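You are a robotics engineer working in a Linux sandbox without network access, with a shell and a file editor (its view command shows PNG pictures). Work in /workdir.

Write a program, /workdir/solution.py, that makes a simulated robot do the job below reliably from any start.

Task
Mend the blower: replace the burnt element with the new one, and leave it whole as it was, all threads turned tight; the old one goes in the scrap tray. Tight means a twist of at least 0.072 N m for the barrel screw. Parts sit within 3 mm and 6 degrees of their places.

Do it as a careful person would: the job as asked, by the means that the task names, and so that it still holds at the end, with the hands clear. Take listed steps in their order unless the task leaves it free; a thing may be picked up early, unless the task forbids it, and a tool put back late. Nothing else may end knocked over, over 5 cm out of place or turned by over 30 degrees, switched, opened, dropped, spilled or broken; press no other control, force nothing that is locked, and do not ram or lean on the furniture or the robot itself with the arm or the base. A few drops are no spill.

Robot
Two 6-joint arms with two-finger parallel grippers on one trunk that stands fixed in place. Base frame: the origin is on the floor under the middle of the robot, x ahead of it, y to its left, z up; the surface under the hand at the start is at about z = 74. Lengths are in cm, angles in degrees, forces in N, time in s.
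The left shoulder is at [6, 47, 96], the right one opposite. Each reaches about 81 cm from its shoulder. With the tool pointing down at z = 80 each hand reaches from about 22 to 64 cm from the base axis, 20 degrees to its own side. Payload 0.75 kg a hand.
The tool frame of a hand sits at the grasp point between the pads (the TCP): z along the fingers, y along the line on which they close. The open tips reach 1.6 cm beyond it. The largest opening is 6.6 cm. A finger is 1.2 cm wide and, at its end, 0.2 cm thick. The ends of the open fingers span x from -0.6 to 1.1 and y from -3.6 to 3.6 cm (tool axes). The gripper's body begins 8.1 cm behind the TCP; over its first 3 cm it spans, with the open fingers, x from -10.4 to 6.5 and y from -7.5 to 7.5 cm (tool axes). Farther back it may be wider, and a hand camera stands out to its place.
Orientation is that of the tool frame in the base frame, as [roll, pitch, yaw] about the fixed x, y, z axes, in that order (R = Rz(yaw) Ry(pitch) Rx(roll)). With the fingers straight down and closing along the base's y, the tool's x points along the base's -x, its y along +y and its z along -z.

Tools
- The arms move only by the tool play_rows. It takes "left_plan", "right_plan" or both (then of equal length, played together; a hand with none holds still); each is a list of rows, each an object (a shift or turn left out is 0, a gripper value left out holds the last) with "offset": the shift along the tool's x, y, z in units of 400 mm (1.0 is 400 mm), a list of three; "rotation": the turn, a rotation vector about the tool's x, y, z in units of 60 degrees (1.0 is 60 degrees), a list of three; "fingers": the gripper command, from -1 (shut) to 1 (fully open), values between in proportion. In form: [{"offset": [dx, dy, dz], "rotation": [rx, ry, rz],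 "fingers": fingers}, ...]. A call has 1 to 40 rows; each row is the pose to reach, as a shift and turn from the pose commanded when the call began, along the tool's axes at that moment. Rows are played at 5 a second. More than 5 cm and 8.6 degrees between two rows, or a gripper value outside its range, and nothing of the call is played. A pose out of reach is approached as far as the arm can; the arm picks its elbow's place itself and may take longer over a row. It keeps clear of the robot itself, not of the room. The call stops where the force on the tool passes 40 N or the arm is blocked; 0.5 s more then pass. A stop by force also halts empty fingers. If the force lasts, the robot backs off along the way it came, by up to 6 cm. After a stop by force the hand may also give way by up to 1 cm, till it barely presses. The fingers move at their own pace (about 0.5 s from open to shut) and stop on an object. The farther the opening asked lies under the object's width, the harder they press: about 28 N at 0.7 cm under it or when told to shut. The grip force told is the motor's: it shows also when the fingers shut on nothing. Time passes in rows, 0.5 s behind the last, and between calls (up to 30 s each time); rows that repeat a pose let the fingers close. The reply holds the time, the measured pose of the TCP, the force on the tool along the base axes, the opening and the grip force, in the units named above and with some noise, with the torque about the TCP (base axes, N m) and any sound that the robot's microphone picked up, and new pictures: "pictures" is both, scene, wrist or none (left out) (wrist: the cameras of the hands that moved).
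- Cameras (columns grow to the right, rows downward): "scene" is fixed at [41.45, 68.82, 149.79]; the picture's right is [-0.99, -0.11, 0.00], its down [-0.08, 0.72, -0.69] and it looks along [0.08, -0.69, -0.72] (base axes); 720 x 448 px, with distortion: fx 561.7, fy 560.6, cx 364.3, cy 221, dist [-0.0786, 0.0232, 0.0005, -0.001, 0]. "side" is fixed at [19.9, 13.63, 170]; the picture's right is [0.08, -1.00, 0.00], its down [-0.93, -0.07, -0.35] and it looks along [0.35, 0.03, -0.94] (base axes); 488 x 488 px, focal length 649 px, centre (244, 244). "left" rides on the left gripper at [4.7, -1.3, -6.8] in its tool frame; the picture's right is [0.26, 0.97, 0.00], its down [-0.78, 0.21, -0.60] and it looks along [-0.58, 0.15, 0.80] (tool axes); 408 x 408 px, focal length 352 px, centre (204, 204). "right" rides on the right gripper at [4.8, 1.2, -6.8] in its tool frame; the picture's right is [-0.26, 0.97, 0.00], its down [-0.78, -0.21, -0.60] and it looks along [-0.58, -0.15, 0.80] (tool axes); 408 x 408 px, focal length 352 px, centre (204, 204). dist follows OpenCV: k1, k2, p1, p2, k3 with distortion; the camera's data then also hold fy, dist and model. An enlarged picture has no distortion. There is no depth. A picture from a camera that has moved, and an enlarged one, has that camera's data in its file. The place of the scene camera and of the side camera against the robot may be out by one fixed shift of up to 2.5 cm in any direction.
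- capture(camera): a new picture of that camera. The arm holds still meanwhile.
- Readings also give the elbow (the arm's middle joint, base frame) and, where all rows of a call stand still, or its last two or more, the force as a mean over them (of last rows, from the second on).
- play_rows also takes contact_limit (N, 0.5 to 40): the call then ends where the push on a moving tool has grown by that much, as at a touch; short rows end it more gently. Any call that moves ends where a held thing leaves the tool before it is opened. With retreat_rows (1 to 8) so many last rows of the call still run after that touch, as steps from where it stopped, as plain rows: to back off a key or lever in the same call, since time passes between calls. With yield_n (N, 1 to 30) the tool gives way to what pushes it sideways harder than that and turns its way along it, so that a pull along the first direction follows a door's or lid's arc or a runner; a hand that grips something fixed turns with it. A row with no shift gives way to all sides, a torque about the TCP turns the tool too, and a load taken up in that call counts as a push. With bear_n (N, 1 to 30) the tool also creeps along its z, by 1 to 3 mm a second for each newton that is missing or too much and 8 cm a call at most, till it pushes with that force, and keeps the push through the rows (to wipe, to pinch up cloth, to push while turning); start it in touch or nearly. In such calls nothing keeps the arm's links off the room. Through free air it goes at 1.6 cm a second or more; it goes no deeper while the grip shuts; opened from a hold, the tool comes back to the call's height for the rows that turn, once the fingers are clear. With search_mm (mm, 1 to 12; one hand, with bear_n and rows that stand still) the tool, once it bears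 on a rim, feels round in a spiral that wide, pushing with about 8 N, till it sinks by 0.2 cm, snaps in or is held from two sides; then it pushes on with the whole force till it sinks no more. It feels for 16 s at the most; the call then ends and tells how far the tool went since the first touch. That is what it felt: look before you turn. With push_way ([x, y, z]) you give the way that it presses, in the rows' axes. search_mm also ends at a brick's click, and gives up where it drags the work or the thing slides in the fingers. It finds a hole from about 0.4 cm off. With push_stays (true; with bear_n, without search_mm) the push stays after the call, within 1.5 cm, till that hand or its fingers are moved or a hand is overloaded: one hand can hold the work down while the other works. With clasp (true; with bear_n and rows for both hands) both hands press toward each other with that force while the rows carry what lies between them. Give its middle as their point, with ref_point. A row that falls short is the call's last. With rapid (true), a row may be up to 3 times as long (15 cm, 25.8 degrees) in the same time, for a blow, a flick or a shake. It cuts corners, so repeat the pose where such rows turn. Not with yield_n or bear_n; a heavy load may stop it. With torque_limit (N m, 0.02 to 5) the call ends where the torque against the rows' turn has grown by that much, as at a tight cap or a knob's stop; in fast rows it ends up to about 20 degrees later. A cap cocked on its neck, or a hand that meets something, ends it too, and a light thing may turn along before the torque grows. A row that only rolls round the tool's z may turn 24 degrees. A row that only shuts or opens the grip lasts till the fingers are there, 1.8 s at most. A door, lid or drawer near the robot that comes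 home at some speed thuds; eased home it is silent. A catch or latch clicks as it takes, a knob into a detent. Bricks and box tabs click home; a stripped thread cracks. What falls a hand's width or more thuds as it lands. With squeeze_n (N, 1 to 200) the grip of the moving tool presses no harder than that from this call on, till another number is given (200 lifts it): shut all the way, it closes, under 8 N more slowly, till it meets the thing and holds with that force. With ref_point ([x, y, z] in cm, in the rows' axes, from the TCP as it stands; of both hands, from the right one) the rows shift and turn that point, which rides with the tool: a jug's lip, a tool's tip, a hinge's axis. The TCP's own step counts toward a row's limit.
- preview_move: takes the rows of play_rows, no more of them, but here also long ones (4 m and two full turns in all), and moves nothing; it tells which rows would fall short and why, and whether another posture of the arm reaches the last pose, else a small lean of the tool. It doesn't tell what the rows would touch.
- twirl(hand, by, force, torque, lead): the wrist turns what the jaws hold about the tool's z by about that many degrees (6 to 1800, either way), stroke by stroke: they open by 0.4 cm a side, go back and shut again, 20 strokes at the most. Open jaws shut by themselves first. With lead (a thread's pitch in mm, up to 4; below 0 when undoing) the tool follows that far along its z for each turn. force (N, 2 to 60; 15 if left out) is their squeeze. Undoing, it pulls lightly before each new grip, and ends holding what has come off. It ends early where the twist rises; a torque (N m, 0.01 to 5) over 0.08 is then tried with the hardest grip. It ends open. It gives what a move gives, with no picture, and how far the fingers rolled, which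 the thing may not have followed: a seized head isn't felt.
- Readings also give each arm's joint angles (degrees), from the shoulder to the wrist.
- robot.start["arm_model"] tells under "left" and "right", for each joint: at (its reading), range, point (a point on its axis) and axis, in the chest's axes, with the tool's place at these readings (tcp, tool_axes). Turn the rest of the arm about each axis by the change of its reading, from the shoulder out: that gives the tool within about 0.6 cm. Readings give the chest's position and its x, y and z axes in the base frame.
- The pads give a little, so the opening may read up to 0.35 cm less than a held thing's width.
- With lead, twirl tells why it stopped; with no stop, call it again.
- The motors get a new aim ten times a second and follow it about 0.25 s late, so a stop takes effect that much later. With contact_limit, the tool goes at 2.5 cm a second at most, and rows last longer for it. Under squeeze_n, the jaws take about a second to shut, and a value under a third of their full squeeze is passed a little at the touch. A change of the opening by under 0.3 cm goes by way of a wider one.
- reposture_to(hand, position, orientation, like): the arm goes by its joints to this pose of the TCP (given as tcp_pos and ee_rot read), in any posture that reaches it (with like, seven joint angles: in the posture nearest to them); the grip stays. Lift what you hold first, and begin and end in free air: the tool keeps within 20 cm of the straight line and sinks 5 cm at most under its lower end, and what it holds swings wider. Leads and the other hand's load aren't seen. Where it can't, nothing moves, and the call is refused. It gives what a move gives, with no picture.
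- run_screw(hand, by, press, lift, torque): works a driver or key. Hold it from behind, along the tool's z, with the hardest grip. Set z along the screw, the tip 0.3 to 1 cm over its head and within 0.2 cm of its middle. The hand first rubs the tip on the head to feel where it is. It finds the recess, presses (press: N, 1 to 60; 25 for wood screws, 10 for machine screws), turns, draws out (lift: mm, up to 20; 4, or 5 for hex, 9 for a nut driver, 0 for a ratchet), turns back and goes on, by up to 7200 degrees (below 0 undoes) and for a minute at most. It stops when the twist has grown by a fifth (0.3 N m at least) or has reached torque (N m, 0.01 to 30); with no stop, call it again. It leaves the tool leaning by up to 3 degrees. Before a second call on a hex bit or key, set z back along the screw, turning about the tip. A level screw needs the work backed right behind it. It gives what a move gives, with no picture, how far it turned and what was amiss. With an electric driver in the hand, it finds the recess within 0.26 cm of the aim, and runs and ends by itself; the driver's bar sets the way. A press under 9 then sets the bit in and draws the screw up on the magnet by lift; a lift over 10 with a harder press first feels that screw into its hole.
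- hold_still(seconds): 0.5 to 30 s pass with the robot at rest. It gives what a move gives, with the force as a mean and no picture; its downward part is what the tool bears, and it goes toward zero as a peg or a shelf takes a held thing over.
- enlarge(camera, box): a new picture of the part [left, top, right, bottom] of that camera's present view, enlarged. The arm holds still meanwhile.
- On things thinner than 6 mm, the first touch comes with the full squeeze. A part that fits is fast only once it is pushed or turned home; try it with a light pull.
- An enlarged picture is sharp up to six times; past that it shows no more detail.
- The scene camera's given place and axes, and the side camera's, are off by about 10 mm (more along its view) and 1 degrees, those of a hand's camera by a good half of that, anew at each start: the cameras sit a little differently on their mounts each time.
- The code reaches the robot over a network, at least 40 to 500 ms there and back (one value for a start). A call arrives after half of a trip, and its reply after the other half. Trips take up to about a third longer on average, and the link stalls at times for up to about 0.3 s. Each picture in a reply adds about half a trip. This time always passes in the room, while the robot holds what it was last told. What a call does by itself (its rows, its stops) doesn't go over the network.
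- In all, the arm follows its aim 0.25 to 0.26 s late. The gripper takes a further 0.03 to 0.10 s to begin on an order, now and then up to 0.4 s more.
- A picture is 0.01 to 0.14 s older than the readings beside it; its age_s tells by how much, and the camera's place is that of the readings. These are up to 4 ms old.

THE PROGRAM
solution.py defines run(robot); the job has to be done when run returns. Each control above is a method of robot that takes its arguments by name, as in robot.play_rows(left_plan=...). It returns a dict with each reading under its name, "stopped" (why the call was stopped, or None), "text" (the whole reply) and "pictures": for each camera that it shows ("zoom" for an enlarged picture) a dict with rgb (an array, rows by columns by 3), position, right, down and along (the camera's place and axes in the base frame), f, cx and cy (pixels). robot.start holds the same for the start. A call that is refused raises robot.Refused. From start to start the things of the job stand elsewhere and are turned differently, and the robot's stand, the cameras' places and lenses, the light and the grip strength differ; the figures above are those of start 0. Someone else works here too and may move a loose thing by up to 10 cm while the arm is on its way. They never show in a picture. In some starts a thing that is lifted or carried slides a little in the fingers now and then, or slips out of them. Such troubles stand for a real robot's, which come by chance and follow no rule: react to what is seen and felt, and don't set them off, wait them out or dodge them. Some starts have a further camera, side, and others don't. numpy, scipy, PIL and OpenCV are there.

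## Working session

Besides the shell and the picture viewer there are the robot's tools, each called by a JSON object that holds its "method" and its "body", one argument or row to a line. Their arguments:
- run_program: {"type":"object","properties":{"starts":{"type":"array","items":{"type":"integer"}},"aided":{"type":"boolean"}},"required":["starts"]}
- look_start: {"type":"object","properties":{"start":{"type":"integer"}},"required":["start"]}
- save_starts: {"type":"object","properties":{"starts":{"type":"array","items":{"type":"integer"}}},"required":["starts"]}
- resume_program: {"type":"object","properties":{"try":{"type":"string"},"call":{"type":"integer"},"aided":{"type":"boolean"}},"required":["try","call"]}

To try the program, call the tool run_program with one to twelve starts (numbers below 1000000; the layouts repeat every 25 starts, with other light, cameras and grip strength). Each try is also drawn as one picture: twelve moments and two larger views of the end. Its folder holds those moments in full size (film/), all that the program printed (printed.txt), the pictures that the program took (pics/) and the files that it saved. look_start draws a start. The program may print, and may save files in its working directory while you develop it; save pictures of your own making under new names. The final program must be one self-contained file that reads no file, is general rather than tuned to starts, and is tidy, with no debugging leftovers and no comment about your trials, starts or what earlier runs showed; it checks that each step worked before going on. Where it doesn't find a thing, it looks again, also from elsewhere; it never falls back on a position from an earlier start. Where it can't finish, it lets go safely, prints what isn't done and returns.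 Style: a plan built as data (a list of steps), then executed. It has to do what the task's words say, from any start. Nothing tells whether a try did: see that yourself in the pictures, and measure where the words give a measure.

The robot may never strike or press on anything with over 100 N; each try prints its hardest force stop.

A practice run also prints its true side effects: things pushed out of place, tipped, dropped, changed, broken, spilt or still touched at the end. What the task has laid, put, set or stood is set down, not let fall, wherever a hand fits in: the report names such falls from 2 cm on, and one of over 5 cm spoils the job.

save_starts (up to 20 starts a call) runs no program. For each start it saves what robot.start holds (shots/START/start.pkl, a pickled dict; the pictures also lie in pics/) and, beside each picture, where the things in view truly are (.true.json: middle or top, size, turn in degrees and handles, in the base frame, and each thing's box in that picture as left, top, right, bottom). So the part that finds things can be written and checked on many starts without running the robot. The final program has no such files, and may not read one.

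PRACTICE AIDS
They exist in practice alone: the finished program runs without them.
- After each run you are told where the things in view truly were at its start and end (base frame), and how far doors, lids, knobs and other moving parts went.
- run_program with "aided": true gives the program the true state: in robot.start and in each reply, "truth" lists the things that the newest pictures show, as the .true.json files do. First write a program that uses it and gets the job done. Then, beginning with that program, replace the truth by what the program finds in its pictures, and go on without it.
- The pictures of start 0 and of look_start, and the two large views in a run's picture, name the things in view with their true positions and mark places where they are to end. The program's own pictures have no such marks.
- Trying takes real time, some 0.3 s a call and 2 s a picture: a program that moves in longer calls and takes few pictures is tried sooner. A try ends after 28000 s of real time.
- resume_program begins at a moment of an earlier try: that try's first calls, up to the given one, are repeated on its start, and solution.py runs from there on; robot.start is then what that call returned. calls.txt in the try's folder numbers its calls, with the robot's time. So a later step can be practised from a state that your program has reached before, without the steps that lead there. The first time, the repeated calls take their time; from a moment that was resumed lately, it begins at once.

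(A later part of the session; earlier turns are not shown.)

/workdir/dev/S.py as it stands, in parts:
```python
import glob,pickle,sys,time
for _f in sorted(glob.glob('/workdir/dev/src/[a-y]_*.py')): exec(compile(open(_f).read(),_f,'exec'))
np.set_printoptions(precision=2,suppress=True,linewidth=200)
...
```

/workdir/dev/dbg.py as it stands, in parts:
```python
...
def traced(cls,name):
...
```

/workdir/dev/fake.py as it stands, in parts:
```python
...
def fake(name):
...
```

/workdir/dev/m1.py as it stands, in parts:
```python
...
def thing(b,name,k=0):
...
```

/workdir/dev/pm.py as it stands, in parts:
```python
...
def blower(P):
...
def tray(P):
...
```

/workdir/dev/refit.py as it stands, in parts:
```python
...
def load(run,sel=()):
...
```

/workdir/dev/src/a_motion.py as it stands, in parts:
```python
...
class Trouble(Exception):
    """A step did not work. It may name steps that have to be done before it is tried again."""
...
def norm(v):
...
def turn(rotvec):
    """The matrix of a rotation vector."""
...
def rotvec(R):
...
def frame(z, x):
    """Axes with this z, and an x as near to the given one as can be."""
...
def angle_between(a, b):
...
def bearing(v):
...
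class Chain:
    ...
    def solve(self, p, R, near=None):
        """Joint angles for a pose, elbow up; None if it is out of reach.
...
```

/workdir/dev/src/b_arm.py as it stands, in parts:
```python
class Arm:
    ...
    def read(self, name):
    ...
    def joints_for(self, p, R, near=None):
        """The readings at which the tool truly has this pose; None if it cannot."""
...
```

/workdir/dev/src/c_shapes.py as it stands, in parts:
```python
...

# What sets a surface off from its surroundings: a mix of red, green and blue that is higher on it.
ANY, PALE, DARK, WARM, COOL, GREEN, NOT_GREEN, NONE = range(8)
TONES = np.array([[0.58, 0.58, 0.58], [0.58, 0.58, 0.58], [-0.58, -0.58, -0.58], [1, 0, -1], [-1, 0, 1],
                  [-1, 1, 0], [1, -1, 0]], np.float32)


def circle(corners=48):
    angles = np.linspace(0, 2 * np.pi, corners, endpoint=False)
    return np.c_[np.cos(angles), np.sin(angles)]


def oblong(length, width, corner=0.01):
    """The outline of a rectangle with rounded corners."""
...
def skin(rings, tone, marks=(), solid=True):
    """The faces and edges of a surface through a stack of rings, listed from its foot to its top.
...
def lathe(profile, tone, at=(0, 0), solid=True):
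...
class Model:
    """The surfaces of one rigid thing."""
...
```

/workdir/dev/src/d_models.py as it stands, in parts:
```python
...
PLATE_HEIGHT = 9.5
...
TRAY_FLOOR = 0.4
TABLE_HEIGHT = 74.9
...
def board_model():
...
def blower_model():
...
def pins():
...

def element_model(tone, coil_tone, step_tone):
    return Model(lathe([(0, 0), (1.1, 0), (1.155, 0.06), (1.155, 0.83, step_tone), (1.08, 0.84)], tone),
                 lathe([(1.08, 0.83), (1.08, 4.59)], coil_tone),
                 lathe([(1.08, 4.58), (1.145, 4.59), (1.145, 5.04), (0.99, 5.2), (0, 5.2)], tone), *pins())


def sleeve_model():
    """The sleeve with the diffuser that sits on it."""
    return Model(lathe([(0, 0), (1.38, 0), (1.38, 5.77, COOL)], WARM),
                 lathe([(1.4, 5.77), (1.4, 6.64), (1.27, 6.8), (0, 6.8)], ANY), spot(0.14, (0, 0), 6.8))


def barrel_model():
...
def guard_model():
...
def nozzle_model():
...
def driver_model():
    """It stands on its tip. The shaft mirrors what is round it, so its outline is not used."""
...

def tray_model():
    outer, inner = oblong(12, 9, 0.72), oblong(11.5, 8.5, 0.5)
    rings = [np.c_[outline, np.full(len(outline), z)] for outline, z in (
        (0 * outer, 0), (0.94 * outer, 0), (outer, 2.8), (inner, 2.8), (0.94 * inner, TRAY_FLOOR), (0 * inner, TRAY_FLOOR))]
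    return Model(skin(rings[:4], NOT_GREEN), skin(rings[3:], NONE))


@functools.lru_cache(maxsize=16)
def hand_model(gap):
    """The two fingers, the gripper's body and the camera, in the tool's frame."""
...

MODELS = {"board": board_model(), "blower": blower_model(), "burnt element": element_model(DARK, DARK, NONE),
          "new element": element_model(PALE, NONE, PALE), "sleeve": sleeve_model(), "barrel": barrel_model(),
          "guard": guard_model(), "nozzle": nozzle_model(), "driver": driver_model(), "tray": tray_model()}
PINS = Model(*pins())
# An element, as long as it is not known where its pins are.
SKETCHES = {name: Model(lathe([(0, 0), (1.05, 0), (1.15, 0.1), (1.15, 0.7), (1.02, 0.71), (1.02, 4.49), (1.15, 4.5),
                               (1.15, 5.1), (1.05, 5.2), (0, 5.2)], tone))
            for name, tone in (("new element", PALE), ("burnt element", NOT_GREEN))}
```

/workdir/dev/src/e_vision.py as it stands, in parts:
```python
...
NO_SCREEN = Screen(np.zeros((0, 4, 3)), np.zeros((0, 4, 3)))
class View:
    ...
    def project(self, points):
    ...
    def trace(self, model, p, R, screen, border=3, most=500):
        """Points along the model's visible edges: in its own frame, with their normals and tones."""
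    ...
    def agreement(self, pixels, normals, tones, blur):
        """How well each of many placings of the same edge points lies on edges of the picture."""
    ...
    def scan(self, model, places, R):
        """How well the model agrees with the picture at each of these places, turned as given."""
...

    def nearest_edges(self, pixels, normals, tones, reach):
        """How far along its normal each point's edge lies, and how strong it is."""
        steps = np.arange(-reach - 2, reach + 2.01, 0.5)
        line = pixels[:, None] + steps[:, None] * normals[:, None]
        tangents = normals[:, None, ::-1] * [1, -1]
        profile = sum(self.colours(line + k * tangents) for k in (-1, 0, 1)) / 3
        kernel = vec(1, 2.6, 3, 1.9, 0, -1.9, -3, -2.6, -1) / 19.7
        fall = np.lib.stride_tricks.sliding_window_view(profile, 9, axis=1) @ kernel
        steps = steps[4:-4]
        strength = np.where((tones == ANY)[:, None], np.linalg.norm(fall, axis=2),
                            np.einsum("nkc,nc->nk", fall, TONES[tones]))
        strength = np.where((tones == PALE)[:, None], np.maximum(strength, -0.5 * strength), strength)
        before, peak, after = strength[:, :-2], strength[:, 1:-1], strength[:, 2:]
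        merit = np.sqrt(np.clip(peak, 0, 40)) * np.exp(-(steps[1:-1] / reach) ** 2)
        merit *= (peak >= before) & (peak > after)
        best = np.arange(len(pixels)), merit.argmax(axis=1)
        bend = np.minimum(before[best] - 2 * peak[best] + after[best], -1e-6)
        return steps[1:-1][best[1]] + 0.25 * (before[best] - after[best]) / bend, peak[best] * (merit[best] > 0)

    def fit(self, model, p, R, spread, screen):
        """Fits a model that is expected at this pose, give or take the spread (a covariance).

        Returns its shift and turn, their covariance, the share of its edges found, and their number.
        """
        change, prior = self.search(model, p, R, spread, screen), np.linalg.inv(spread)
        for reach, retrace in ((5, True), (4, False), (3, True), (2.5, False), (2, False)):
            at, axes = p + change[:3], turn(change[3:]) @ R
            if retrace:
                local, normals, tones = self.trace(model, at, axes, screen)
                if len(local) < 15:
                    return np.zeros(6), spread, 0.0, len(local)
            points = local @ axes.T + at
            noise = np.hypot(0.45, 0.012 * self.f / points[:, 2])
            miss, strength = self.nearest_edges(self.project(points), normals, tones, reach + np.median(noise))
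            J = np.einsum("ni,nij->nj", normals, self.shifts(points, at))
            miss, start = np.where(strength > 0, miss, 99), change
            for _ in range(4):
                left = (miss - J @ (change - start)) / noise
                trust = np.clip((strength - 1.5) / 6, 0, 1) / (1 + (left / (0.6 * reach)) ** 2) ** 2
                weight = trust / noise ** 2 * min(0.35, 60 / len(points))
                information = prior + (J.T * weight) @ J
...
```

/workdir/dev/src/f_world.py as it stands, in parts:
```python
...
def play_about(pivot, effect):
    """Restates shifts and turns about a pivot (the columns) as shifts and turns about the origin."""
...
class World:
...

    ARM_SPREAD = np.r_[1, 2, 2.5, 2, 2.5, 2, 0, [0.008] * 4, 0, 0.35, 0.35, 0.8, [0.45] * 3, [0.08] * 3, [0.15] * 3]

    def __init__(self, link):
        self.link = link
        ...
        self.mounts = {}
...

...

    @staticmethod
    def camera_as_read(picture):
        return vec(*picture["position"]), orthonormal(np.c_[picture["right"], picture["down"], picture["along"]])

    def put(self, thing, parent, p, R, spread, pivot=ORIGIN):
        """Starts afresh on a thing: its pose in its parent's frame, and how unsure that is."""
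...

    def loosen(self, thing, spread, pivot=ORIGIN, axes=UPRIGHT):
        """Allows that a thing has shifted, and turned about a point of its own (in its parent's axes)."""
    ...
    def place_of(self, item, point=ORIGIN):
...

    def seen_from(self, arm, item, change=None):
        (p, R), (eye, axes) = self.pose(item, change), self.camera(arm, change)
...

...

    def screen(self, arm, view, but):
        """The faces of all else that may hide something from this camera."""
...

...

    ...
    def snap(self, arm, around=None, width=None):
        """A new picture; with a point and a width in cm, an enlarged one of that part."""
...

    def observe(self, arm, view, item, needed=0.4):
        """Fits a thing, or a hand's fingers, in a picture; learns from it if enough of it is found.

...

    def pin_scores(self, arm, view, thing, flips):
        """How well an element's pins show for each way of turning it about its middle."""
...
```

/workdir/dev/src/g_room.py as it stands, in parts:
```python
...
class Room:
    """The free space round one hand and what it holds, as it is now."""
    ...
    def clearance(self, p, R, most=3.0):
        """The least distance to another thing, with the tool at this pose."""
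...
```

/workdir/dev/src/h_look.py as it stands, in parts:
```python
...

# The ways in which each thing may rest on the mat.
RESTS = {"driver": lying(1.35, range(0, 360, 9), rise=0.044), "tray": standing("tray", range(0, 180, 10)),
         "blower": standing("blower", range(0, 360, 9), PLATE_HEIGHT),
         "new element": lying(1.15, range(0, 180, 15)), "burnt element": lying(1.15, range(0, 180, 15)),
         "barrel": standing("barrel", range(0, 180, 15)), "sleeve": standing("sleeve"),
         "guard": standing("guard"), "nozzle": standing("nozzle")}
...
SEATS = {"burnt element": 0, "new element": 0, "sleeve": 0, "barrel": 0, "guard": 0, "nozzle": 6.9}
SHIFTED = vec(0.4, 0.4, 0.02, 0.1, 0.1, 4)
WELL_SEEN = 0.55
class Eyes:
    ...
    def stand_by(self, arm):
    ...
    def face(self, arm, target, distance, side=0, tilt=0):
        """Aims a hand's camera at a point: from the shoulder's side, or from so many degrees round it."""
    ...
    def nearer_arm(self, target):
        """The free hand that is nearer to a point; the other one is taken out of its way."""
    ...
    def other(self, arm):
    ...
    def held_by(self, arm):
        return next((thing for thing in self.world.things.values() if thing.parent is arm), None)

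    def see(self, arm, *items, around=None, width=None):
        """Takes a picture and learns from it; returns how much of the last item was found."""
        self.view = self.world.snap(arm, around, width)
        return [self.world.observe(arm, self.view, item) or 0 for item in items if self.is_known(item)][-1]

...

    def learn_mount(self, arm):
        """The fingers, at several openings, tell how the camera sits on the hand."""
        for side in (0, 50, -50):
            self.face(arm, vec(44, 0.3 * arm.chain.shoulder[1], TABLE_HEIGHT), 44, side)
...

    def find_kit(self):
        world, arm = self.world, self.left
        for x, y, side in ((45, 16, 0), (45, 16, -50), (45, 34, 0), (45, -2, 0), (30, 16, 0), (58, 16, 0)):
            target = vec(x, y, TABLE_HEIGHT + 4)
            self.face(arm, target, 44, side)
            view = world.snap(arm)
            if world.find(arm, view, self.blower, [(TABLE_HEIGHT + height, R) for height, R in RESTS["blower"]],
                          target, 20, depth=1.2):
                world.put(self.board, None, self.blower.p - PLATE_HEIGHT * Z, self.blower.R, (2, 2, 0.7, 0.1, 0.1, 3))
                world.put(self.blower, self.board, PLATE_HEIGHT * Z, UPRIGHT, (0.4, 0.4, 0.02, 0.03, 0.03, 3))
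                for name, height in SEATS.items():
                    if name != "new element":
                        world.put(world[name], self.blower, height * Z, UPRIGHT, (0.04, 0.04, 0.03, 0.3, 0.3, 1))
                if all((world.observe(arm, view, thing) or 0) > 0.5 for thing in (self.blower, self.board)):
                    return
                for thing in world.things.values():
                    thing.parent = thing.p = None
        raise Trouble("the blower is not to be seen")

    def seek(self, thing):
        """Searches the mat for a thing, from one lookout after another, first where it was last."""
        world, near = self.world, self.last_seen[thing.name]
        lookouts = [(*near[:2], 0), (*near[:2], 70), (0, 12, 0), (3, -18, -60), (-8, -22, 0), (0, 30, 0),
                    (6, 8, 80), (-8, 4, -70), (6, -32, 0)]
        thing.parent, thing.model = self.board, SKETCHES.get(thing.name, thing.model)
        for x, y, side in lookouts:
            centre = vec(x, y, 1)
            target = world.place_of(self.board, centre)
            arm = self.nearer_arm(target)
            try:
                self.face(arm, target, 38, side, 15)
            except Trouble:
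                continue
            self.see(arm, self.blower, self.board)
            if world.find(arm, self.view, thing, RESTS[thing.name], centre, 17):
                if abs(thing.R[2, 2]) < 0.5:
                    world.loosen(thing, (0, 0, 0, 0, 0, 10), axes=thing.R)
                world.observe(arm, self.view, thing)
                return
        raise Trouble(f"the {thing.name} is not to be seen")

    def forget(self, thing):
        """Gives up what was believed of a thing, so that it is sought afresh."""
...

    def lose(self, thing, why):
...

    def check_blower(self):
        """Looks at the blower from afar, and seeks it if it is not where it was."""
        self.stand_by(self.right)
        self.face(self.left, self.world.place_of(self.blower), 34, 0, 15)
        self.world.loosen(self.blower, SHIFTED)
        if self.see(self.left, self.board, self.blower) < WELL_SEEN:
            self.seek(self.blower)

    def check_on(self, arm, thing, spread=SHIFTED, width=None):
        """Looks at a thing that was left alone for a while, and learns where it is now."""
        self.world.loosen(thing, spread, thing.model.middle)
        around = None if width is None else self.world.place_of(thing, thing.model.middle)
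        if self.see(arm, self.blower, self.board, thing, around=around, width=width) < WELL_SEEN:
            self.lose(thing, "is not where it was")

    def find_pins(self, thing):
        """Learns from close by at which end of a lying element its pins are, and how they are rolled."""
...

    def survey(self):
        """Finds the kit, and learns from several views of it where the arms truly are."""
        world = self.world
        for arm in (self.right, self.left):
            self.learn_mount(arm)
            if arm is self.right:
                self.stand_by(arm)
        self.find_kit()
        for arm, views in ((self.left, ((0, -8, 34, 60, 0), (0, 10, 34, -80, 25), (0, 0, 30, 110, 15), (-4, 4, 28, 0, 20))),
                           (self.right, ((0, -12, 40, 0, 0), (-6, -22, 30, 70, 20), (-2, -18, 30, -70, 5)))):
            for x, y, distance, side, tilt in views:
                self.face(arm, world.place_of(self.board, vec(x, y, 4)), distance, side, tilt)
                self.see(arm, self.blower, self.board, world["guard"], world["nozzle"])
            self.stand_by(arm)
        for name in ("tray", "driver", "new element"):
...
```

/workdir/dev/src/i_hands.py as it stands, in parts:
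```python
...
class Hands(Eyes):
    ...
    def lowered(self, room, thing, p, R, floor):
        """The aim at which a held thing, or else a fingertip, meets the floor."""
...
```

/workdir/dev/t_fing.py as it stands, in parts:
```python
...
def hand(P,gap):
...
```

```bash
cd /workdir && python3 dev/show.py 068_start13 4 400 297-302 401-415 && grep -n "stroke\|set " runs/068_start13/printed.txt | cut -c1-230 | sed -n 1,30p
```

```text
25:   set [ 0.1  -0.   -0.18]   stroke 168 n 14 0 -1 False h 0.44 tip [-0.16  0.05 13.05] M (0.02, 134, [0.08, 0.22, 0.44]) [84.4]
26:   set [0.11 0.02 0.01]   stroke 180 n 12 0 -1 False h 0.53 tip [-0.16  0.04 13.06] M (0.05, 135, [0.13, 0.35, 0.53]) [84.4]
27:   set [ 0.04 -0.03  0.06]   stroke 192 n 12 0 -1 False h 0.58 tip [-0.11  0.05 13.06] M (0.02, 135, [0.15, 0.23, 0.58]) [84.4]
28:   set [0.03 0.01 0.03]   stroke 203 n 11 0 -1 False h 0.65 tip [-0.15  0.04 13.07] M (0.04, 135, [0.11, 0.24, 0.65]) [84.4]
29:   set [ 0.02  0.04 -0.  ]   stroke 219 n 16 0 -1 False h 0.65 tip [-0.16  0.03 13.08] M (0.01, 134, [0.21, 0.22, 0.65]) [84.4]
30:   set [0.06 0.03 0.16]   stroke 246 n 27 0 -1 False h 0.75 tip [-0.02  0.02 13.08] M (0.0, 135, [0.24, 0.12, 0.75]) [84.4]
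31:   set [0.07 0.05 0.12]   stroke 274 n 28 0 -1 False h 0.82 tip [ 0.11  0.01 13.07] M (0.02, 135, [0.24, 0.08, 0.82]) [84.4]
32:   set [-0.07 -0.09 -0.25]   stroke 285 n 11 0 -1 False h 0.50 tip [ 0.16 -0.01 13.09] M (0.02, 135, [-0.4, -0.72, 0.5]) [84.4]
33:   at undo:226 > stroke:69 > stroke:214 > set_bit:80 > set_bit:195 call 292
39:   set [0.13 0.01 0.11]   stroke 347 n 41 0 -1 False h 0.82 tip [-0.24 -0.01 13.35] M (0.01, 134, [0.26, 0.27, 0.82]) [84.4]
40:   set [0.05 0.06 0.08]   stroke 361 n 14 0 -1 False h 0.76 tip [-0.26  0.04 13.36] M (0.03, 135, [0.17, 0.43, 0.76]) [84.4]
41:   set [ 0.09 -0.01  0.12]   stroke 373 n 12 0 -1 False h 0.79 tip [-0.14  0.07 13.37] M (0.02, 135, [0.14, 0.22, 0.79]) [84.4]
42:   set [0.05 0.07 0.13]   stroke 390 n 17 0 -1 False h 0.79 tip [-0.11  0.03 13.37] M (-0.03, 136, [0.19, 0.22, 0.79]) [84.4]
43:   set [0.08 0.04 0.08]      ! call 396 stopped in row 5 (left hand): the torque grew by the amount asked; the commanded pose is n
44:   stroke 398 n 8 0 -1 False h 0.72 tip [-0.11  0.02 13.37] M (-0.03, -34, [0.36, -0.27, 0.72]) [84.4]
45:   at undo:226 > stroke:69 > stroke:214 > set_bit:80 > set_bit:195 call 401
```

View /workdir/pics/a.png

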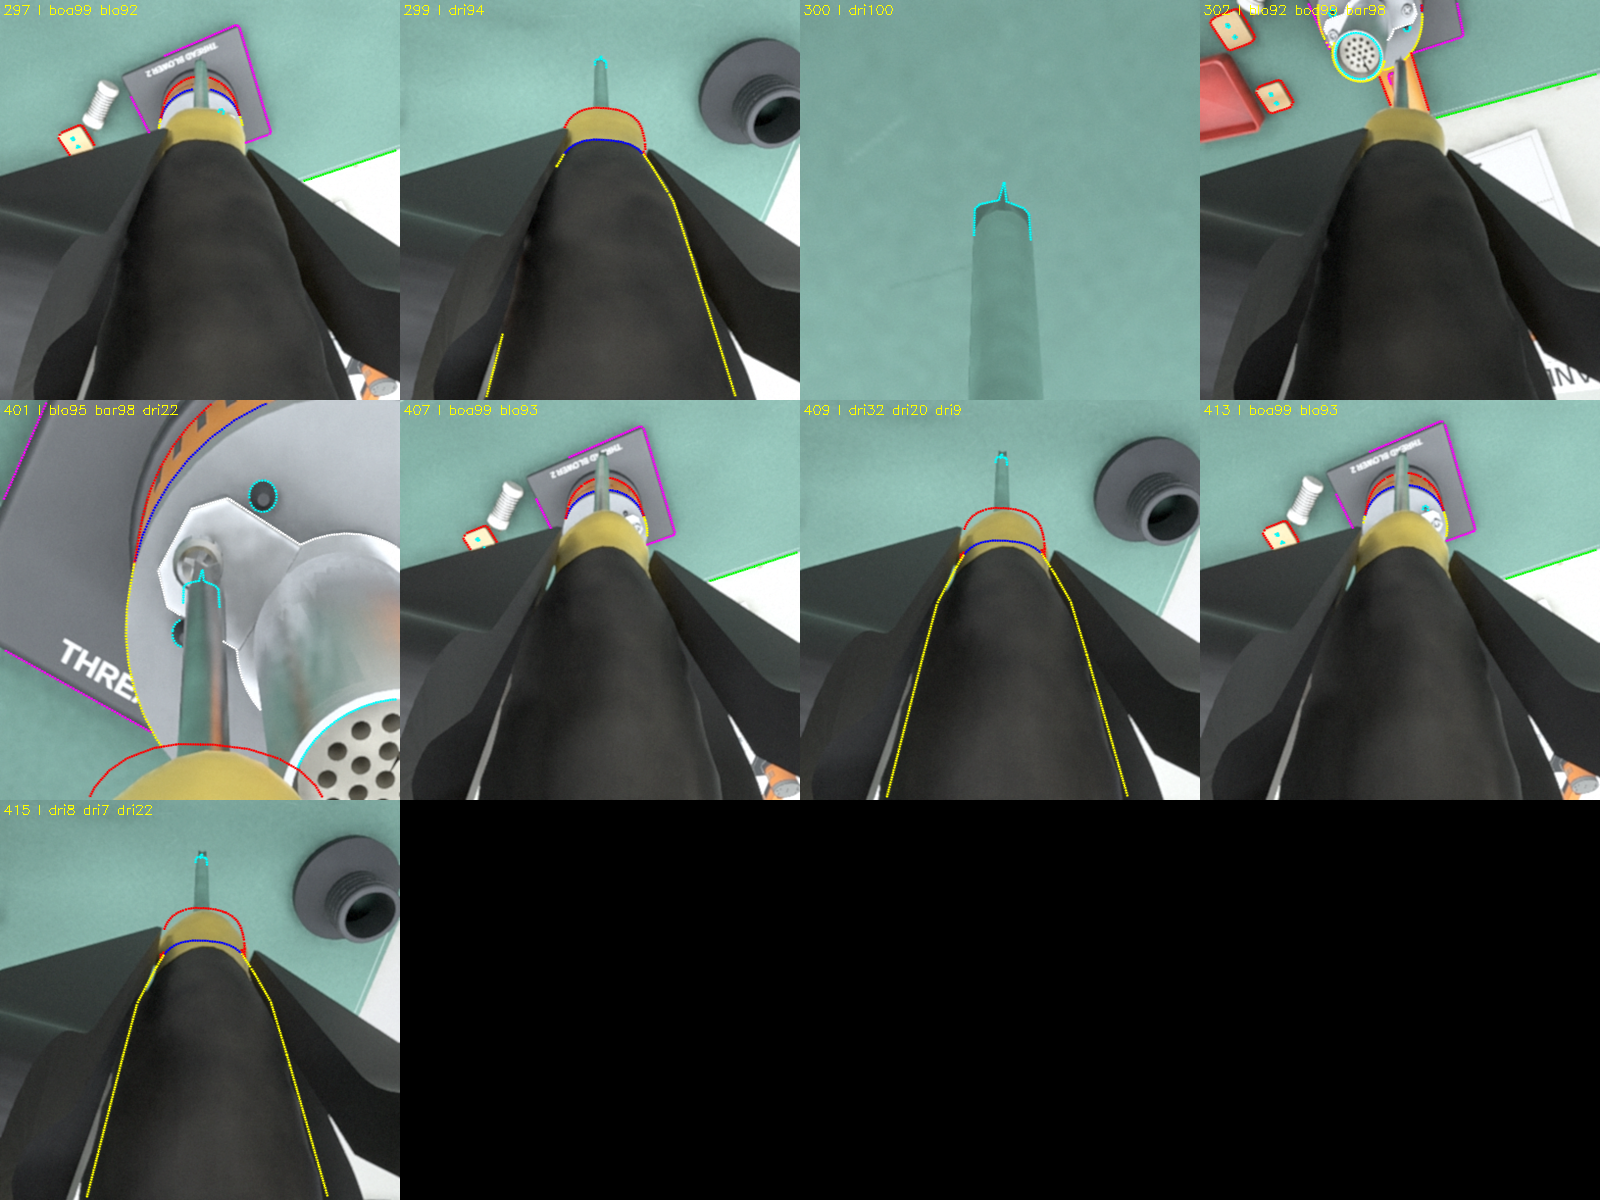

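```bash
cd /workdir && cat > dev/t2.py <<'EOF'
exec(open('/workdir/dev/fake.py').read())
job=fake('068_start2/c694.pkl'); self=job; world=job.world; thing=world['burnt element']; tray=world['tray']; arm=thing.parent
print(arm.side,thing.p,thing.R[:,2],tray.p,world.place_of(tray),bearing(tray.R[:,0]))
room=Room(world,arm,arm.gap+1.2,but=(self.other(arm),tray)); room2=Room(world,arm,arm.gap+1.2,but=(self.other(arm),))
height,lying_axes=RESTS[thing.name][0]; up=bearing(-thing.R[2]); spot=tray.p*(1,1,0); floor=TRAY_FLOOR
for yaw in range(0,360,15):
    R=turn(Z*yaw)@lying_axes@turn(-Z*up); p=spot+(floor+height)*Z-R@thing.model.middle
    at,axes,about=self.lowered(room,thing,p,R,floor); q=arm.joints_for(at-axes@about,axes)
    print(yaw,q,'slope %.1f lean %.1f'%(np.degrees(np.arcsin((axes@thing.R)[2,2])),angle_between(axes[:,2],-Z)),'%.2f %.2f'%(room.clearance(at-axes@about,axes,1.5),room2.clearance(at-axes@about+.5*Z,axes,1.5)))
EOF
python3 dev/t2.py; python3 - <<'EOF'
import json,glob,numpy as np
for s in range(25):
    T=[t for f in glob.glob('/workdir/shots/%d/pics/*.true.json'%s) for t in json.load(open(f))['things'] if 'centre' in t]
    g=lambda n:[t for t in T if n in t['name']][0]
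    def d(t): return '%s y%4.0f R%.0f L%.0f'%(t['centre'][:2],t['yaw'],np.hypot(t['centre'][0]-6,t['centre'][1]+47),np.hypot(t['centre'][0]-6,t['centre'][1]-47))
    try: print(s,'tray',d(g('tray')),'| new',d(g('new')),'| board',g('board')['centre'][:2],g('board')['yaw'])
    except IndexError: print(s,'?')
EOF
```

```text
right [1.02 0.04 0.36] [-1.   -0.01 -0.  ] [  7.68 -23.44   0.09] [58.62 -4.17 74.82] 6.78760814856444
0 None slope 15.3 lean 20.0 1.50 0.44
15 None slope 17.7 lean 19.4 1.50 0.43
30 None slope 18.9 lean 19.1 1.50 0.32
45 None slope 19.0 lean 19.1 1.50 0.36
60 None slope 18.1 lean 19.4 1.50 0.42
75 None slope 16.0 lean 20.0 1.50 0.45
90 None slope 12.9 lean 20.8 1.50 0.45
105 None slope 8.6 lean 21.8 1.50 0.43
120 None slope 3.4 lean 22.9 1.50 0.38
135 None slope -2.5 lean 24.0 1.50 0.13
150 None slope -8.8 lean 25.1 1.50 0.26
165 None slope -15.0 lean 26.2 1.50 0.42
180 None slope -20.6 lean 27.0 1.50 0.45
195 None slope -25.0 lean 27.6 1.50 0.43
210 None slope -27.5 lean 27.9 1.50 0.43
225 None slope -27.7 lean 27.9 1.50 0.44
240 None slope -25.6 lean 27.6 1.50 0.43
255 None slope -21.6 lean 27.0 1.50 0.45
270 None slope -16.2 lean 26.2 1.50 0.48
285 None slope -10.1 lean 25.2 1.50 0.43
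300 None slope -3.8 lean 24.1 1.50 0.43
315 None slope 2.1 lean 22.9 1.50 0.43
330 None slope 7.5 lean 21.8 1.50 0.42
345 None slope 11.9 lean 20.8 1.50 0.47
0 tray [51.0, -6.0] y -90 R61 L70 | new [54.9, 2.4] y -71 R70 L66 | board [44.0, 24.0] -90.0
1 tray [56.0, -11.0] y -90 R62 L77 | new [45.4, 9.4] y  97 R69 L54 | board [49.0, 19.0] -90.0
2 tray [58.4, -4.3] y   7 R68 L73 | new [58.3, 8.6] y-179 R76 L65 | board [49.0, 19.0] -90.0
3 tray [51.5, -6.7] y 111 R61 L70 | new [44.6, 29.0] y  48 R85 L43 | board [44.0, 19.0] -90.0
4 tray [44.7, -11.0] y   3 R53 L70 | new [43.0, -1.7] y  32 R58 L61 | board [39.0, 14.0] -90.0
5 tray [46.8, -17.0] y  41 R51 L76 | new [47.8, -3.8] y  85 R60 L66 | board [39.0, 9.0] -90.0
6 tray [46.0, -11.0] y -90 R54 L70 | new [39.2, -2.9] y  19 R55 L60 | board [39.0, 19.0] -90.0
7 tray [46.0, -16.0] y -90 R51 L75 | new [51.5, -2.2] y-171 R64 L67 | board [39.0, 14.0] -90.0
8 tray [46.7, -15.0] y 169 R52 L74 | new [56.6, -13.9] y  81 R60 L79 | board [44.0, 9.0] -90.0
9 tray [51.0, -21.0] y -90 R52 L82 | new [49.0, 21.1] y  28 R81 L50 | board [44.0, 9.0] -90.0
10 tray [46.0, -16.0] y -90 R51 L75 | new [52.7, 3.9] y 155 R69 L64 | board [39.0, 14.0] -90.0
11 tray [46.0, -16.0] y -90 R51 L75 | new [42.2, -1.2] y  12 R58 L60 | board [39.0, 14.0] -90.0
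12 tray [46.0, -11.0] y -90 R54 L70 | new [33.9, 1.4] y -83 R56 L53 | board [39.0, 19.0] -90.0
13 tray [54.6, -10.4] y -95 R61 L75 | new [46.2, 3.0] y  36 R64 L60 | board [49.0, 14.0] -90.0
14 tray [45.0, -11.6] y -84 R53 L70 | new [50.7, -0.6] y  13 R64 L65 | board [39.0, 14.0] -90.0
15 tray [45.8, -14.5] y 180 R51 L73 | new [54.5, -0.8] y 158 R67 L68 | board [39.0, 9.0] -90.0
16 tray [43.0, -15.6] y-169 R49 L73 | new [51.7, -4.8] y 123 R62 L69 | board [39.0, 9.0] -90.0
17 tray [51.0, -21.0] y -90 R52 L82 | new [54.3, -2.8] y  64 R65 L69 | board [44.0, 9.0] -90.0
18 tray [51.0, -16.0] y -90 R55 L77 | new [49.3, 2.7] y 150 R66 L62 | board [44.0, 14.0] -90.0
19 tray [46.6, -10.7] y  25 R54 L71 | new [42.5, -0.6] y 177 R59 L60 | board [39.0, 14.0] -90.0
20 tray [46.0, -16.0] y -90 R51 L75 | new [52.4, 1.7] y  65 R67 L65 | board [39.0, 14.0] -90.0
21 tray [46.0, -11.0] y -90 R54 L70 | new [33.7, 29.0] y 153 R81 L33 | board [39.0, 19.0] -90.0
22 tray [46.0, -6.0] y -90 R57 L66 | new [48.8, 11.6] y-151 R73 L56 | board [39.0, 24.0] -90.0
23 tray [46.0, -16.0] y -90 R51 L75 | new [44.4, -4.0] y  21 R58 L64 | board [39.0, 14.0] -90.0
24 tray [46.0, -16.0] y -90 R51 L75 | new [44.2, 0.1] y-179 R61 L60 | board [39.0, 14.0] -90.0
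```

```bash
cd /workdir && rm -rf dev/src_bak2 && cp -r dev/src dev/src_bak2 && python3 - <<'EOF'
def edit(name,*pairs):
    f='/workdir/dev/src/'+name; s=open(f).read()
    for a,b in pairs:
        if isinstance(a,tuple):
            i=s.index(a[0]); j=s.index(a[1],i) if a[1] else len(s); s=s[:i]+b+s[j:]
        else:
            assert s.count(a)==1,(name,a,s.count(a)); s=s.replace(a,b)
    open(f,'w').write(s)
import inspect
open('/workdir/dev/ed.py','w').write('''def edit(name,*pairs):
    f=name if name.startswith('/') else '/workdir/dev/src/'+name; s=open(f).read()
    for a,b in pairs:
        if isinstance(a,tuple):
            assert s.count(a[0])==1,(name,a,s.count(a[0]))
            i=s.index(a[0]); j=s.index(a[1],i) if a[1] else len(s); s=s[:i]+b+s[j:]
        else:
            assert s.count(a)==1,(name,a,s.count(a)); s=s.replace(a,b)
    open(f,'w').write(s)
''')
edit('c_shapes.py',(('# What sets a surface off','def circle'),'''# What sets a surface off from its surroundings: a mix of red, green and blue that is higher on it.
# A ragged outline is pale, and serves to find a thing but not to measure its place.
ANY, PALE, RAGGED, DARK, WARM, COOL, GREEN, NOT_GREEN, NONE = range(9)
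TONES = np.array([[0.58] * 3] * 3 + [[-0.58] * 3, [1, 0, -1], [-1, 0, 1], [-1, 1, 0], [1, -1, 0]], np.float32)


'''))
edit('d_models.py',
(('def element_model','def sleeve_model'),'''def element_body(tone, coil_tone, coil_radius, collars=(0.83, 4.59), step_tone=NONE):
    low, high = collars
    return [lathe([(0, 0), (1.1, 0), (1.155, 0.06), (1.155, low, step_tone), (coil_radius, low + 0.01)], tone),
            lathe([(coil_radius, low), (coil_radius, high)], coil_tone),
            lathe([(coil_radius, high - 0.01), (1.145, high), (1.145, 5.04), (0.99, 5.2), (0, 5.2)], tone)]


'''),
(('def tray_model','@functools'),'''def tray_model():
    """Its walls alone."""
    outer, inner = oblong(12, 9, 0.72), oblong(11.5, 8.5, 0.5)
    rings = [np.c_[outline, np.full(len(outline), z)]
             for outline, z in ((0.94 * outer, 0), (outer, 2.8), (inner, 2.8), (0.94 * inner, TRAY_FLOOR))]
    return Model(skin(rings[:3], NOT_GREEN, {0: NOT_GREEN}), skin(rings[2:], NONE))


'''),
(('MODELS = {',None),'''MODELS = {"board": board_model(), "blower": blower_model(),
          "burnt element": Model(*element_body(DARK, DARK, 1.08), *pins()),
          "new element": Model(*element_body(PALE, RAGGED, 1.04, step_tone=PALE), *pins()),
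          "sleeve": sleeve_model(), "barrel": barrel_model(), "guard": guard_model(), "nozzle": nozzle_model(),
          "driver": driver_model(), "tray": tray_model()}
PINS = Model(*pins())
# An element, as long as it is not known where its pins are.
SKETCHES = {"burnt element": Model(*element_body(DARK, DARK, 1.08, (0.65, 4.55))),
            "new element": Model(*element_body(PALE, RAGGED, 1.04, (0.65, 4.55)))}
'''))
edit('e_vision.py',
('''                local, normals, tones = self.trace(model, at, axes, screen)
''','''                traced = self.trace(model, at, axes, screen)
                local, normals, tones = (part[traced[2] != RAGGED] for part in traced)
'''),
('return np.zeros(6), spread, 0.0, len(local)','return np.zeros(6), spread, 0.0, 0'),
('''    def nearest_edges(''','''    def likeness(self, model, p, R, screen):
        """How well a model that is mostly in view agrees with the picture."""
        local, normals, tones = self.trace(model, p, R, screen)
        if len(local) < 15 + 0.55 * len(self.trace(model, p, R, NO_SCREEN, -500)[0]):
            return 0
        return self.agreement(self.project(local @ R.T + p), normals, tones, 2)

    def nearest_edges('''))
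edit('f_world.py',
('''0.45] * 3, [0.08] * 3, [0.15] * 3]
''','''0.45] * 3, [0.08] * 3, [0.15] * 3]
    JITTER = np.diag(vec(0.008, 0.008, 0.02, 0.03, 0.03, 0.03) ** 2)
'''),
(('    def seen_from(','    def screen('),'''    def seen_from(self, viewer, item, change=None):
        """The pose of a thing or a hand before an arm's camera, or on another thing."""
        p, R = self.pose(item, change)
        eye, axes = (self.camera if isinstance(viewer, Arm) else self.pose)(viewer, change)
        return axes.T @ (p - eye), axes.T @ R

    def sensitivity(self, viewer, item, change=0):
        """That pose, how it changes with the state, and how unsure it is."""
        change = change + np.zeros(len(self.spread))
        p, R = self.seen_from(viewer, item, change)
        owners, A = set(), np.zeros((6, len(change)))
        for link in (viewer, item):
            while link is not None:
                owners.add(link)
                link = getattr(link, "parent", None)
        for owner in owners:
            slot = self.slots[owner] if isinstance(owner, Arm) else owner.slot
            for k in range(slot.start, slot.stop):
                probe = change.copy()
                probe[k] += 1e-3
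                at, axes = self.seen_from(viewer, item, probe)
                skew = axes @ R.T
                A[:, k] = np.r_[at - p, np.degrees([skew[2, 1], skew[0, 2], skew[1, 0]])] / 1e-3
        return p, R, A, A @ self.spread @ A.T + self.JITTER

'''),
(('    def observe(','    def pin_scores('),'''    def learn(self, viewer, item, place, axes, information):
        """Takes in a new estimate of a pose, and the information that has gone into it."""
        change = np.zeros(len(self.spread))
        for _ in range(2):
            p, R, A, spread = self.sensitivity(viewer, item, change)
            gain = np.linalg.solve(spread, A @ self.spread).T
            step = np.r_[place - p, rotvec(axes @ R.T)]
            change = gain @ (step + A @ change)
            if norm(step) < 1:
                break
        self.spread -= gain @ (spread - np.linalg.inv(np.linalg.inv(spread) + information)) @ gain.T
        self.spread = (self.spread + self.spread.T) / 2
        for arm in self.arms:
            arm.errors += change[self.slots[arm]]
        for thing in self.things.values():
            if thing.p is not None:
                thing.p, thing.R = thing.p + change[thing.slot][:3], turn(change[thing.slot][3:]) @ thing.R

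    def touch(self, thing, base, place, within):
        """Learns that a thing's origin is at this place on another, within so much along each axis."""
        p, R, _, spread = self.sensitivity(base, thing)
        information = np.diag(np.r_[1 / np.square(within), ORIGIN])
        step = np.linalg.solve(np.linalg.inv(spread) + information, information @ np.r_[place - p, ORIGIN])
        self.learn(base, thing, p + step[:3], turn(step[3:]) @ R, information)

    def match(self, arm, view, item):
        """Fits a thing, or a hand's fingers, in a picture: the share of its edges found, and what that tells."""
        model = hand_model(item.gap) if isinstance(item, Arm) else item.model
        p, R, _, spread = self.sensitivity(arm, item)
        step, narrowed, found, _ = view.fit(model, p, R, spread, self.screen(arm, view, item))
        lesson = p + step[:3], turn(step[3:]) @ R, np.linalg.inv(narrowed) - np.linalg.inv(spread)
        return found if step @ np.linalg.solve(spread, step) < 45 else 0, lesson

    def observe(self, arm, view, item):
        """Learns from a picture of an item if enough of it is found; returns the share of its edges found."""
        found, lesson = self.match(arm, view, item)
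        if found > 0.4:
            self.learn(arm, item, *lesson)
        return found

    def make_out(self, arm, view, thing, plays, pivot, needed, guesses=((0, 0, 0),)):
        """Learns from a picture of a thing that may have moved about a point of its own; returns whether it shows.

        It tries each of the plays, with each guess of a slide, a roll, and a swing about its parent's y.
        """
        before, best, state = (thing.p, thing.R, self.spread), needed - 0.08, None
        for (slide, roll, sway), play in itertools.product(guesses, plays):
            R = turn(Y * sway) @ thing.R @ turn(Z * roll)
            thing.p, thing.R, self.spread = thing.p + thing.R @ pivot + R @ (slide * Z - pivot), R, self.spread.copy()
            self.loosen(thing, play, pivot)
            found, lesson = self.match(arm, view, thing)
            if found > best + 0.08:
                best, state, chosen = found, (thing.p, thing.R, self.spread), lesson
            thing.p, thing.R, self.spread = before
            if best > 0.78:
                break
        if state:
            thing.p, thing.R, self.spread = state
            self.learn(arm, thing, *chosen)
        return state is not None

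    def find(self, arm, view, thing, rests, places, depth=0.25):
        """Searches a picture for a thing that rests on the mat, at one of these places in its parent's frame.

        The rests list the ways it may rest: the height of its middle, and its axes.
        """
        base, base_axes = self.seen_from(arm, thing.parent)
        model, screen = thing.model, self.screen(arm, view, thing)
        scores = np.array([view.scan(model, base + (places + height * Z - R @ model.middle) @ base_axes.T, base_axes @ R)
                           for height, R in rests])
        spread = vec(0.5 + depth / 2, 0.5 + depth / 2, depth, 1 + 2 * depth, 1 + 2 * depth, 6)
        best, pose = 1.15, None
        for _ in range(6):
            way, place = np.unravel_index(scores.argmax(), scores.shape)
            height, R = rests[way]
            p = places[place] + height * Z - R @ model.middle
            at, axes = base + base_axes @ p, base_axes @ R
            effect = np.kron(np.eye(2), base_axes) @ play_about(R @ model.middle, np.diag(spread))
            step, _, found, _ = view.fit(model, at, axes, effect @ effect.T, screen)
            merit = found + view.likeness(model, at + step[:3], turn(step[3:]) @ axes, screen)
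            if merit > best:
                best, pose = merit, (p + base_axes.T @ step[:3] * (1, 1, 0), turn(base_axes.T @ step[3:] * Z) @ R)
            alike = [norm(rotvec(R.T @ other)) < 50 for _, other in rests]
            scores[np.ix_(alike, np.linalg.norm(places - places[place], axis=1) < 2.5)] = 0
        if pose:
            self.put(thing, thing.parent, *pose, spread, model.middle)
        return pose is not None

'''))
edit('h_look.py',
('''# The ways in which each thing may rest''','''def disc(centre, radius):
    """Places all over the level round a centre."""
    steps = np.arange(-radius, radius, 0.55)
    return np.array([(centre[0] + x, centre[1] + y, 0) for x in steps for y in steps if np.hypot(x, y) < radius])


# The ways in which each thing may rest'''),
('observe(arm, self.view, item) or 0 for','observe(arm, self.view, item) for'),
('''    def learn_mount(self, arm):
        """The fingers, at several openings, tell how the camera sits on the hand."""
''','''    def learn_mount(self, hand):
        """The fingers, at several openings, tell how the camera sits on the hand."""
        arm = getattr(self, hand)
        if arm is self.left:
            self.stand_by(self.right)
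'''),
(('    def find_kit(','    def forget('),'''    def find_kit(self):
        world, arm = self.world, self.left
        rests = [(TABLE_HEIGHT + height, R) for height, R in RESTS["blower"]]
        for x, y, side in ((45, 16, 0), (45, 16, -50), (45, 34, 0), (45, -2, 0), (30, 16, 0), (58, 16, 0)):
            self.face(arm, vec(x, y, TABLE_HEIGHT + 4), 44, side)
            view = world.snap(arm)
            if world.find(arm, view, self.blower, rests, disc((x, y), 20), depth=1.2):
                world.put(self.board, None, self.blower.p - PLATE_HEIGHT * Z, self.blower.R, (2, 2, 0.7, 0.1, 0.1, 3))
                world.put(self.blower, self.board, PLATE_HEIGHT * Z, UPRIGHT, (0.4, 0.4, 0.02, 0.03, 0.03, 3))
                for name, height in SEATS.items():
                    if name != "new element":
                        world.put(world[name], self.blower, height * Z, UPRIGHT, (0.04, 0.04, 0.03, 0.3, 0.3, 1))
                if all(world.observe(arm, view, thing) > 0.5 for thing in (self.blower, self.board)):
                    return
                for thing in world.things.values():
                    thing.parent = thing.p = None
        raise Trouble("the blower is not to be seen")

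    def look_over(self, spot, distance, side):
        """Looks at a spot of the mat with the nearer hand's camera; returns that arm, or None if it cannot."""
        target = self.world.place_of(self.board, spot)
        arm = self.nearer_arm(target)
        try:
            self.face(arm, target, distance, side, 15)
        except Trouble:
            return None
        self.see(arm, self.blower, self.board)
        return arm

    def seek(self, thing):
        """Searches the mat for a thing, first where it was last; a find has to show from a second side, too."""
        world, near, mistaken = self.world, self.last_seen[thing.name], [(999, 999, 0)]
        lookouts = [(*near[:2], 0), (*near[:2], 70), (0, 12, 0), (3, -18, -60), (-8, -22, 0), (0, 30, 0),
                    (6, 8, 80), (-8, 4, -70), (6, -32, 0)]
        thing.parent, thing.model = self.board, SKETCHES.get(thing.name, thing.model)
        room = Room(world, self.left, but=(self.board, self.right, thing, *world.riders(thing)))
        last = thing.p, thing.R
        for x, y, side in lookouts:
            arm = self.look_over(vec(x, y, 1), 38, side)
            (p, R), places = world.pose(self.board), disc((x, y), 17)
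            free = (room.others.query((places + Z) @ R.T + p)[0] > 1) & (cKDTree(mistaken).query(places)[0] > 3)
            if arm and world.find(arm, self.view, thing, RESTS[thing.name], places[free]):
                if abs(thing.R[2, 2]) < 0.5:
                    world.loosen(thing, (0, 0, 0, 0, 0, 10), axes=thing.R)
                world.observe(arm, self.view, thing)
                middle = thing.p + thing.R @ thing.model.middle
                arm = self.look_over(middle, 30, side - 50)
                if arm and world.make_out(arm, self.view, thing, [SHIFTED / 2], thing.model.middle, WELL_SEEN):
                    return
                mistaken.append(middle * (1, 1, 0))
                thing.p, thing.R = last
        raise Trouble(f"the {thing.name} is not to be seen")

    def find(self, name):
        if self.world[name].p is None:
            self.seek(self.world[name])

'''),
(('    def check_blower(','    def find_pins('),'''    def check_blower(self):
        """Looks at the blower from afar, and seeks it if it is not where it was."""
        self.stand_by(self.right)
        self.face(self.left, self.world.place_of(self.blower), 34, 0, 15)
        self.world.loosen(self.blower, SHIFTED)
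        if self.see(self.left, self.board, self.blower) < WELL_SEEN:
            self.seek(self.blower)

    def check_on(self, arm, thing, play=SHIFTED):
        """Looks at a thing that was left alone for a while, and learns where it is now."""
        self.see(arm, self.blower, self.board)
        if not self.world.make_out(arm, self.view, thing, (play, 3 * play), thing.model.middle, WELL_SEEN):
            self.lose(thing, "is not where it was")

'''),
(('    def survey(',None),'''    def survey(self):
        """Learns from several views of the kit where the arms truly are."""
        world = self.world
        views = {self.left: ((0, -8, 34, 60, 0), (0, 10, 34, -80, 25), (0, 0, 30, 110, 15), (-4, 4, 28, 0, 20)),
                 self.right: ((0, -12, 40, 0, 0), (-6, -22, 30, 70, 20), (-2, -18, 30, -70, 5))}
        for arm in world.arms:
            found = []
            for x, y, distance, side, tilt in views[arm]:
                self.face(arm, world.place_of(self.board, vec(x, y, 4)), distance, side, tilt)
                found.append(self.see(arm, self.blower, world["guard"], world["nozzle"], self.board))
            self.stand_by(arm)
            if max(found) < WELL_SEEN:
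                raise Trouble(f"the {arm.side} camera does not show the kit")
'''),
)
edit('f_world.py',('''    @staticmethod
    def camera_as_read''','''    def riders(self, parent):
        return [thing for thing in self.things.values() if thing.parent is parent]

    @staticmethod
    def camera_as_read'''))
edit('h_look.py',('return next((thing for thing in self.world.things.values() if thing.parent is arm), None)','return next(iter(self.world.riders(arm)), None)'),
('self.see(arm, self.blower, world["guard"], world["nozzle"], self.board)','self.see(arm, self.blower, self.board)'),
('''                found.append(self.see(arm, self.blower, self.board))
''','''                found.append(self.see(arm, self.blower, self.board))
                for name in ("guard", "nozzle"):
                    world.observe(arm, self.view, world[name])
'''))
EOF
```

```text
(no output)
```

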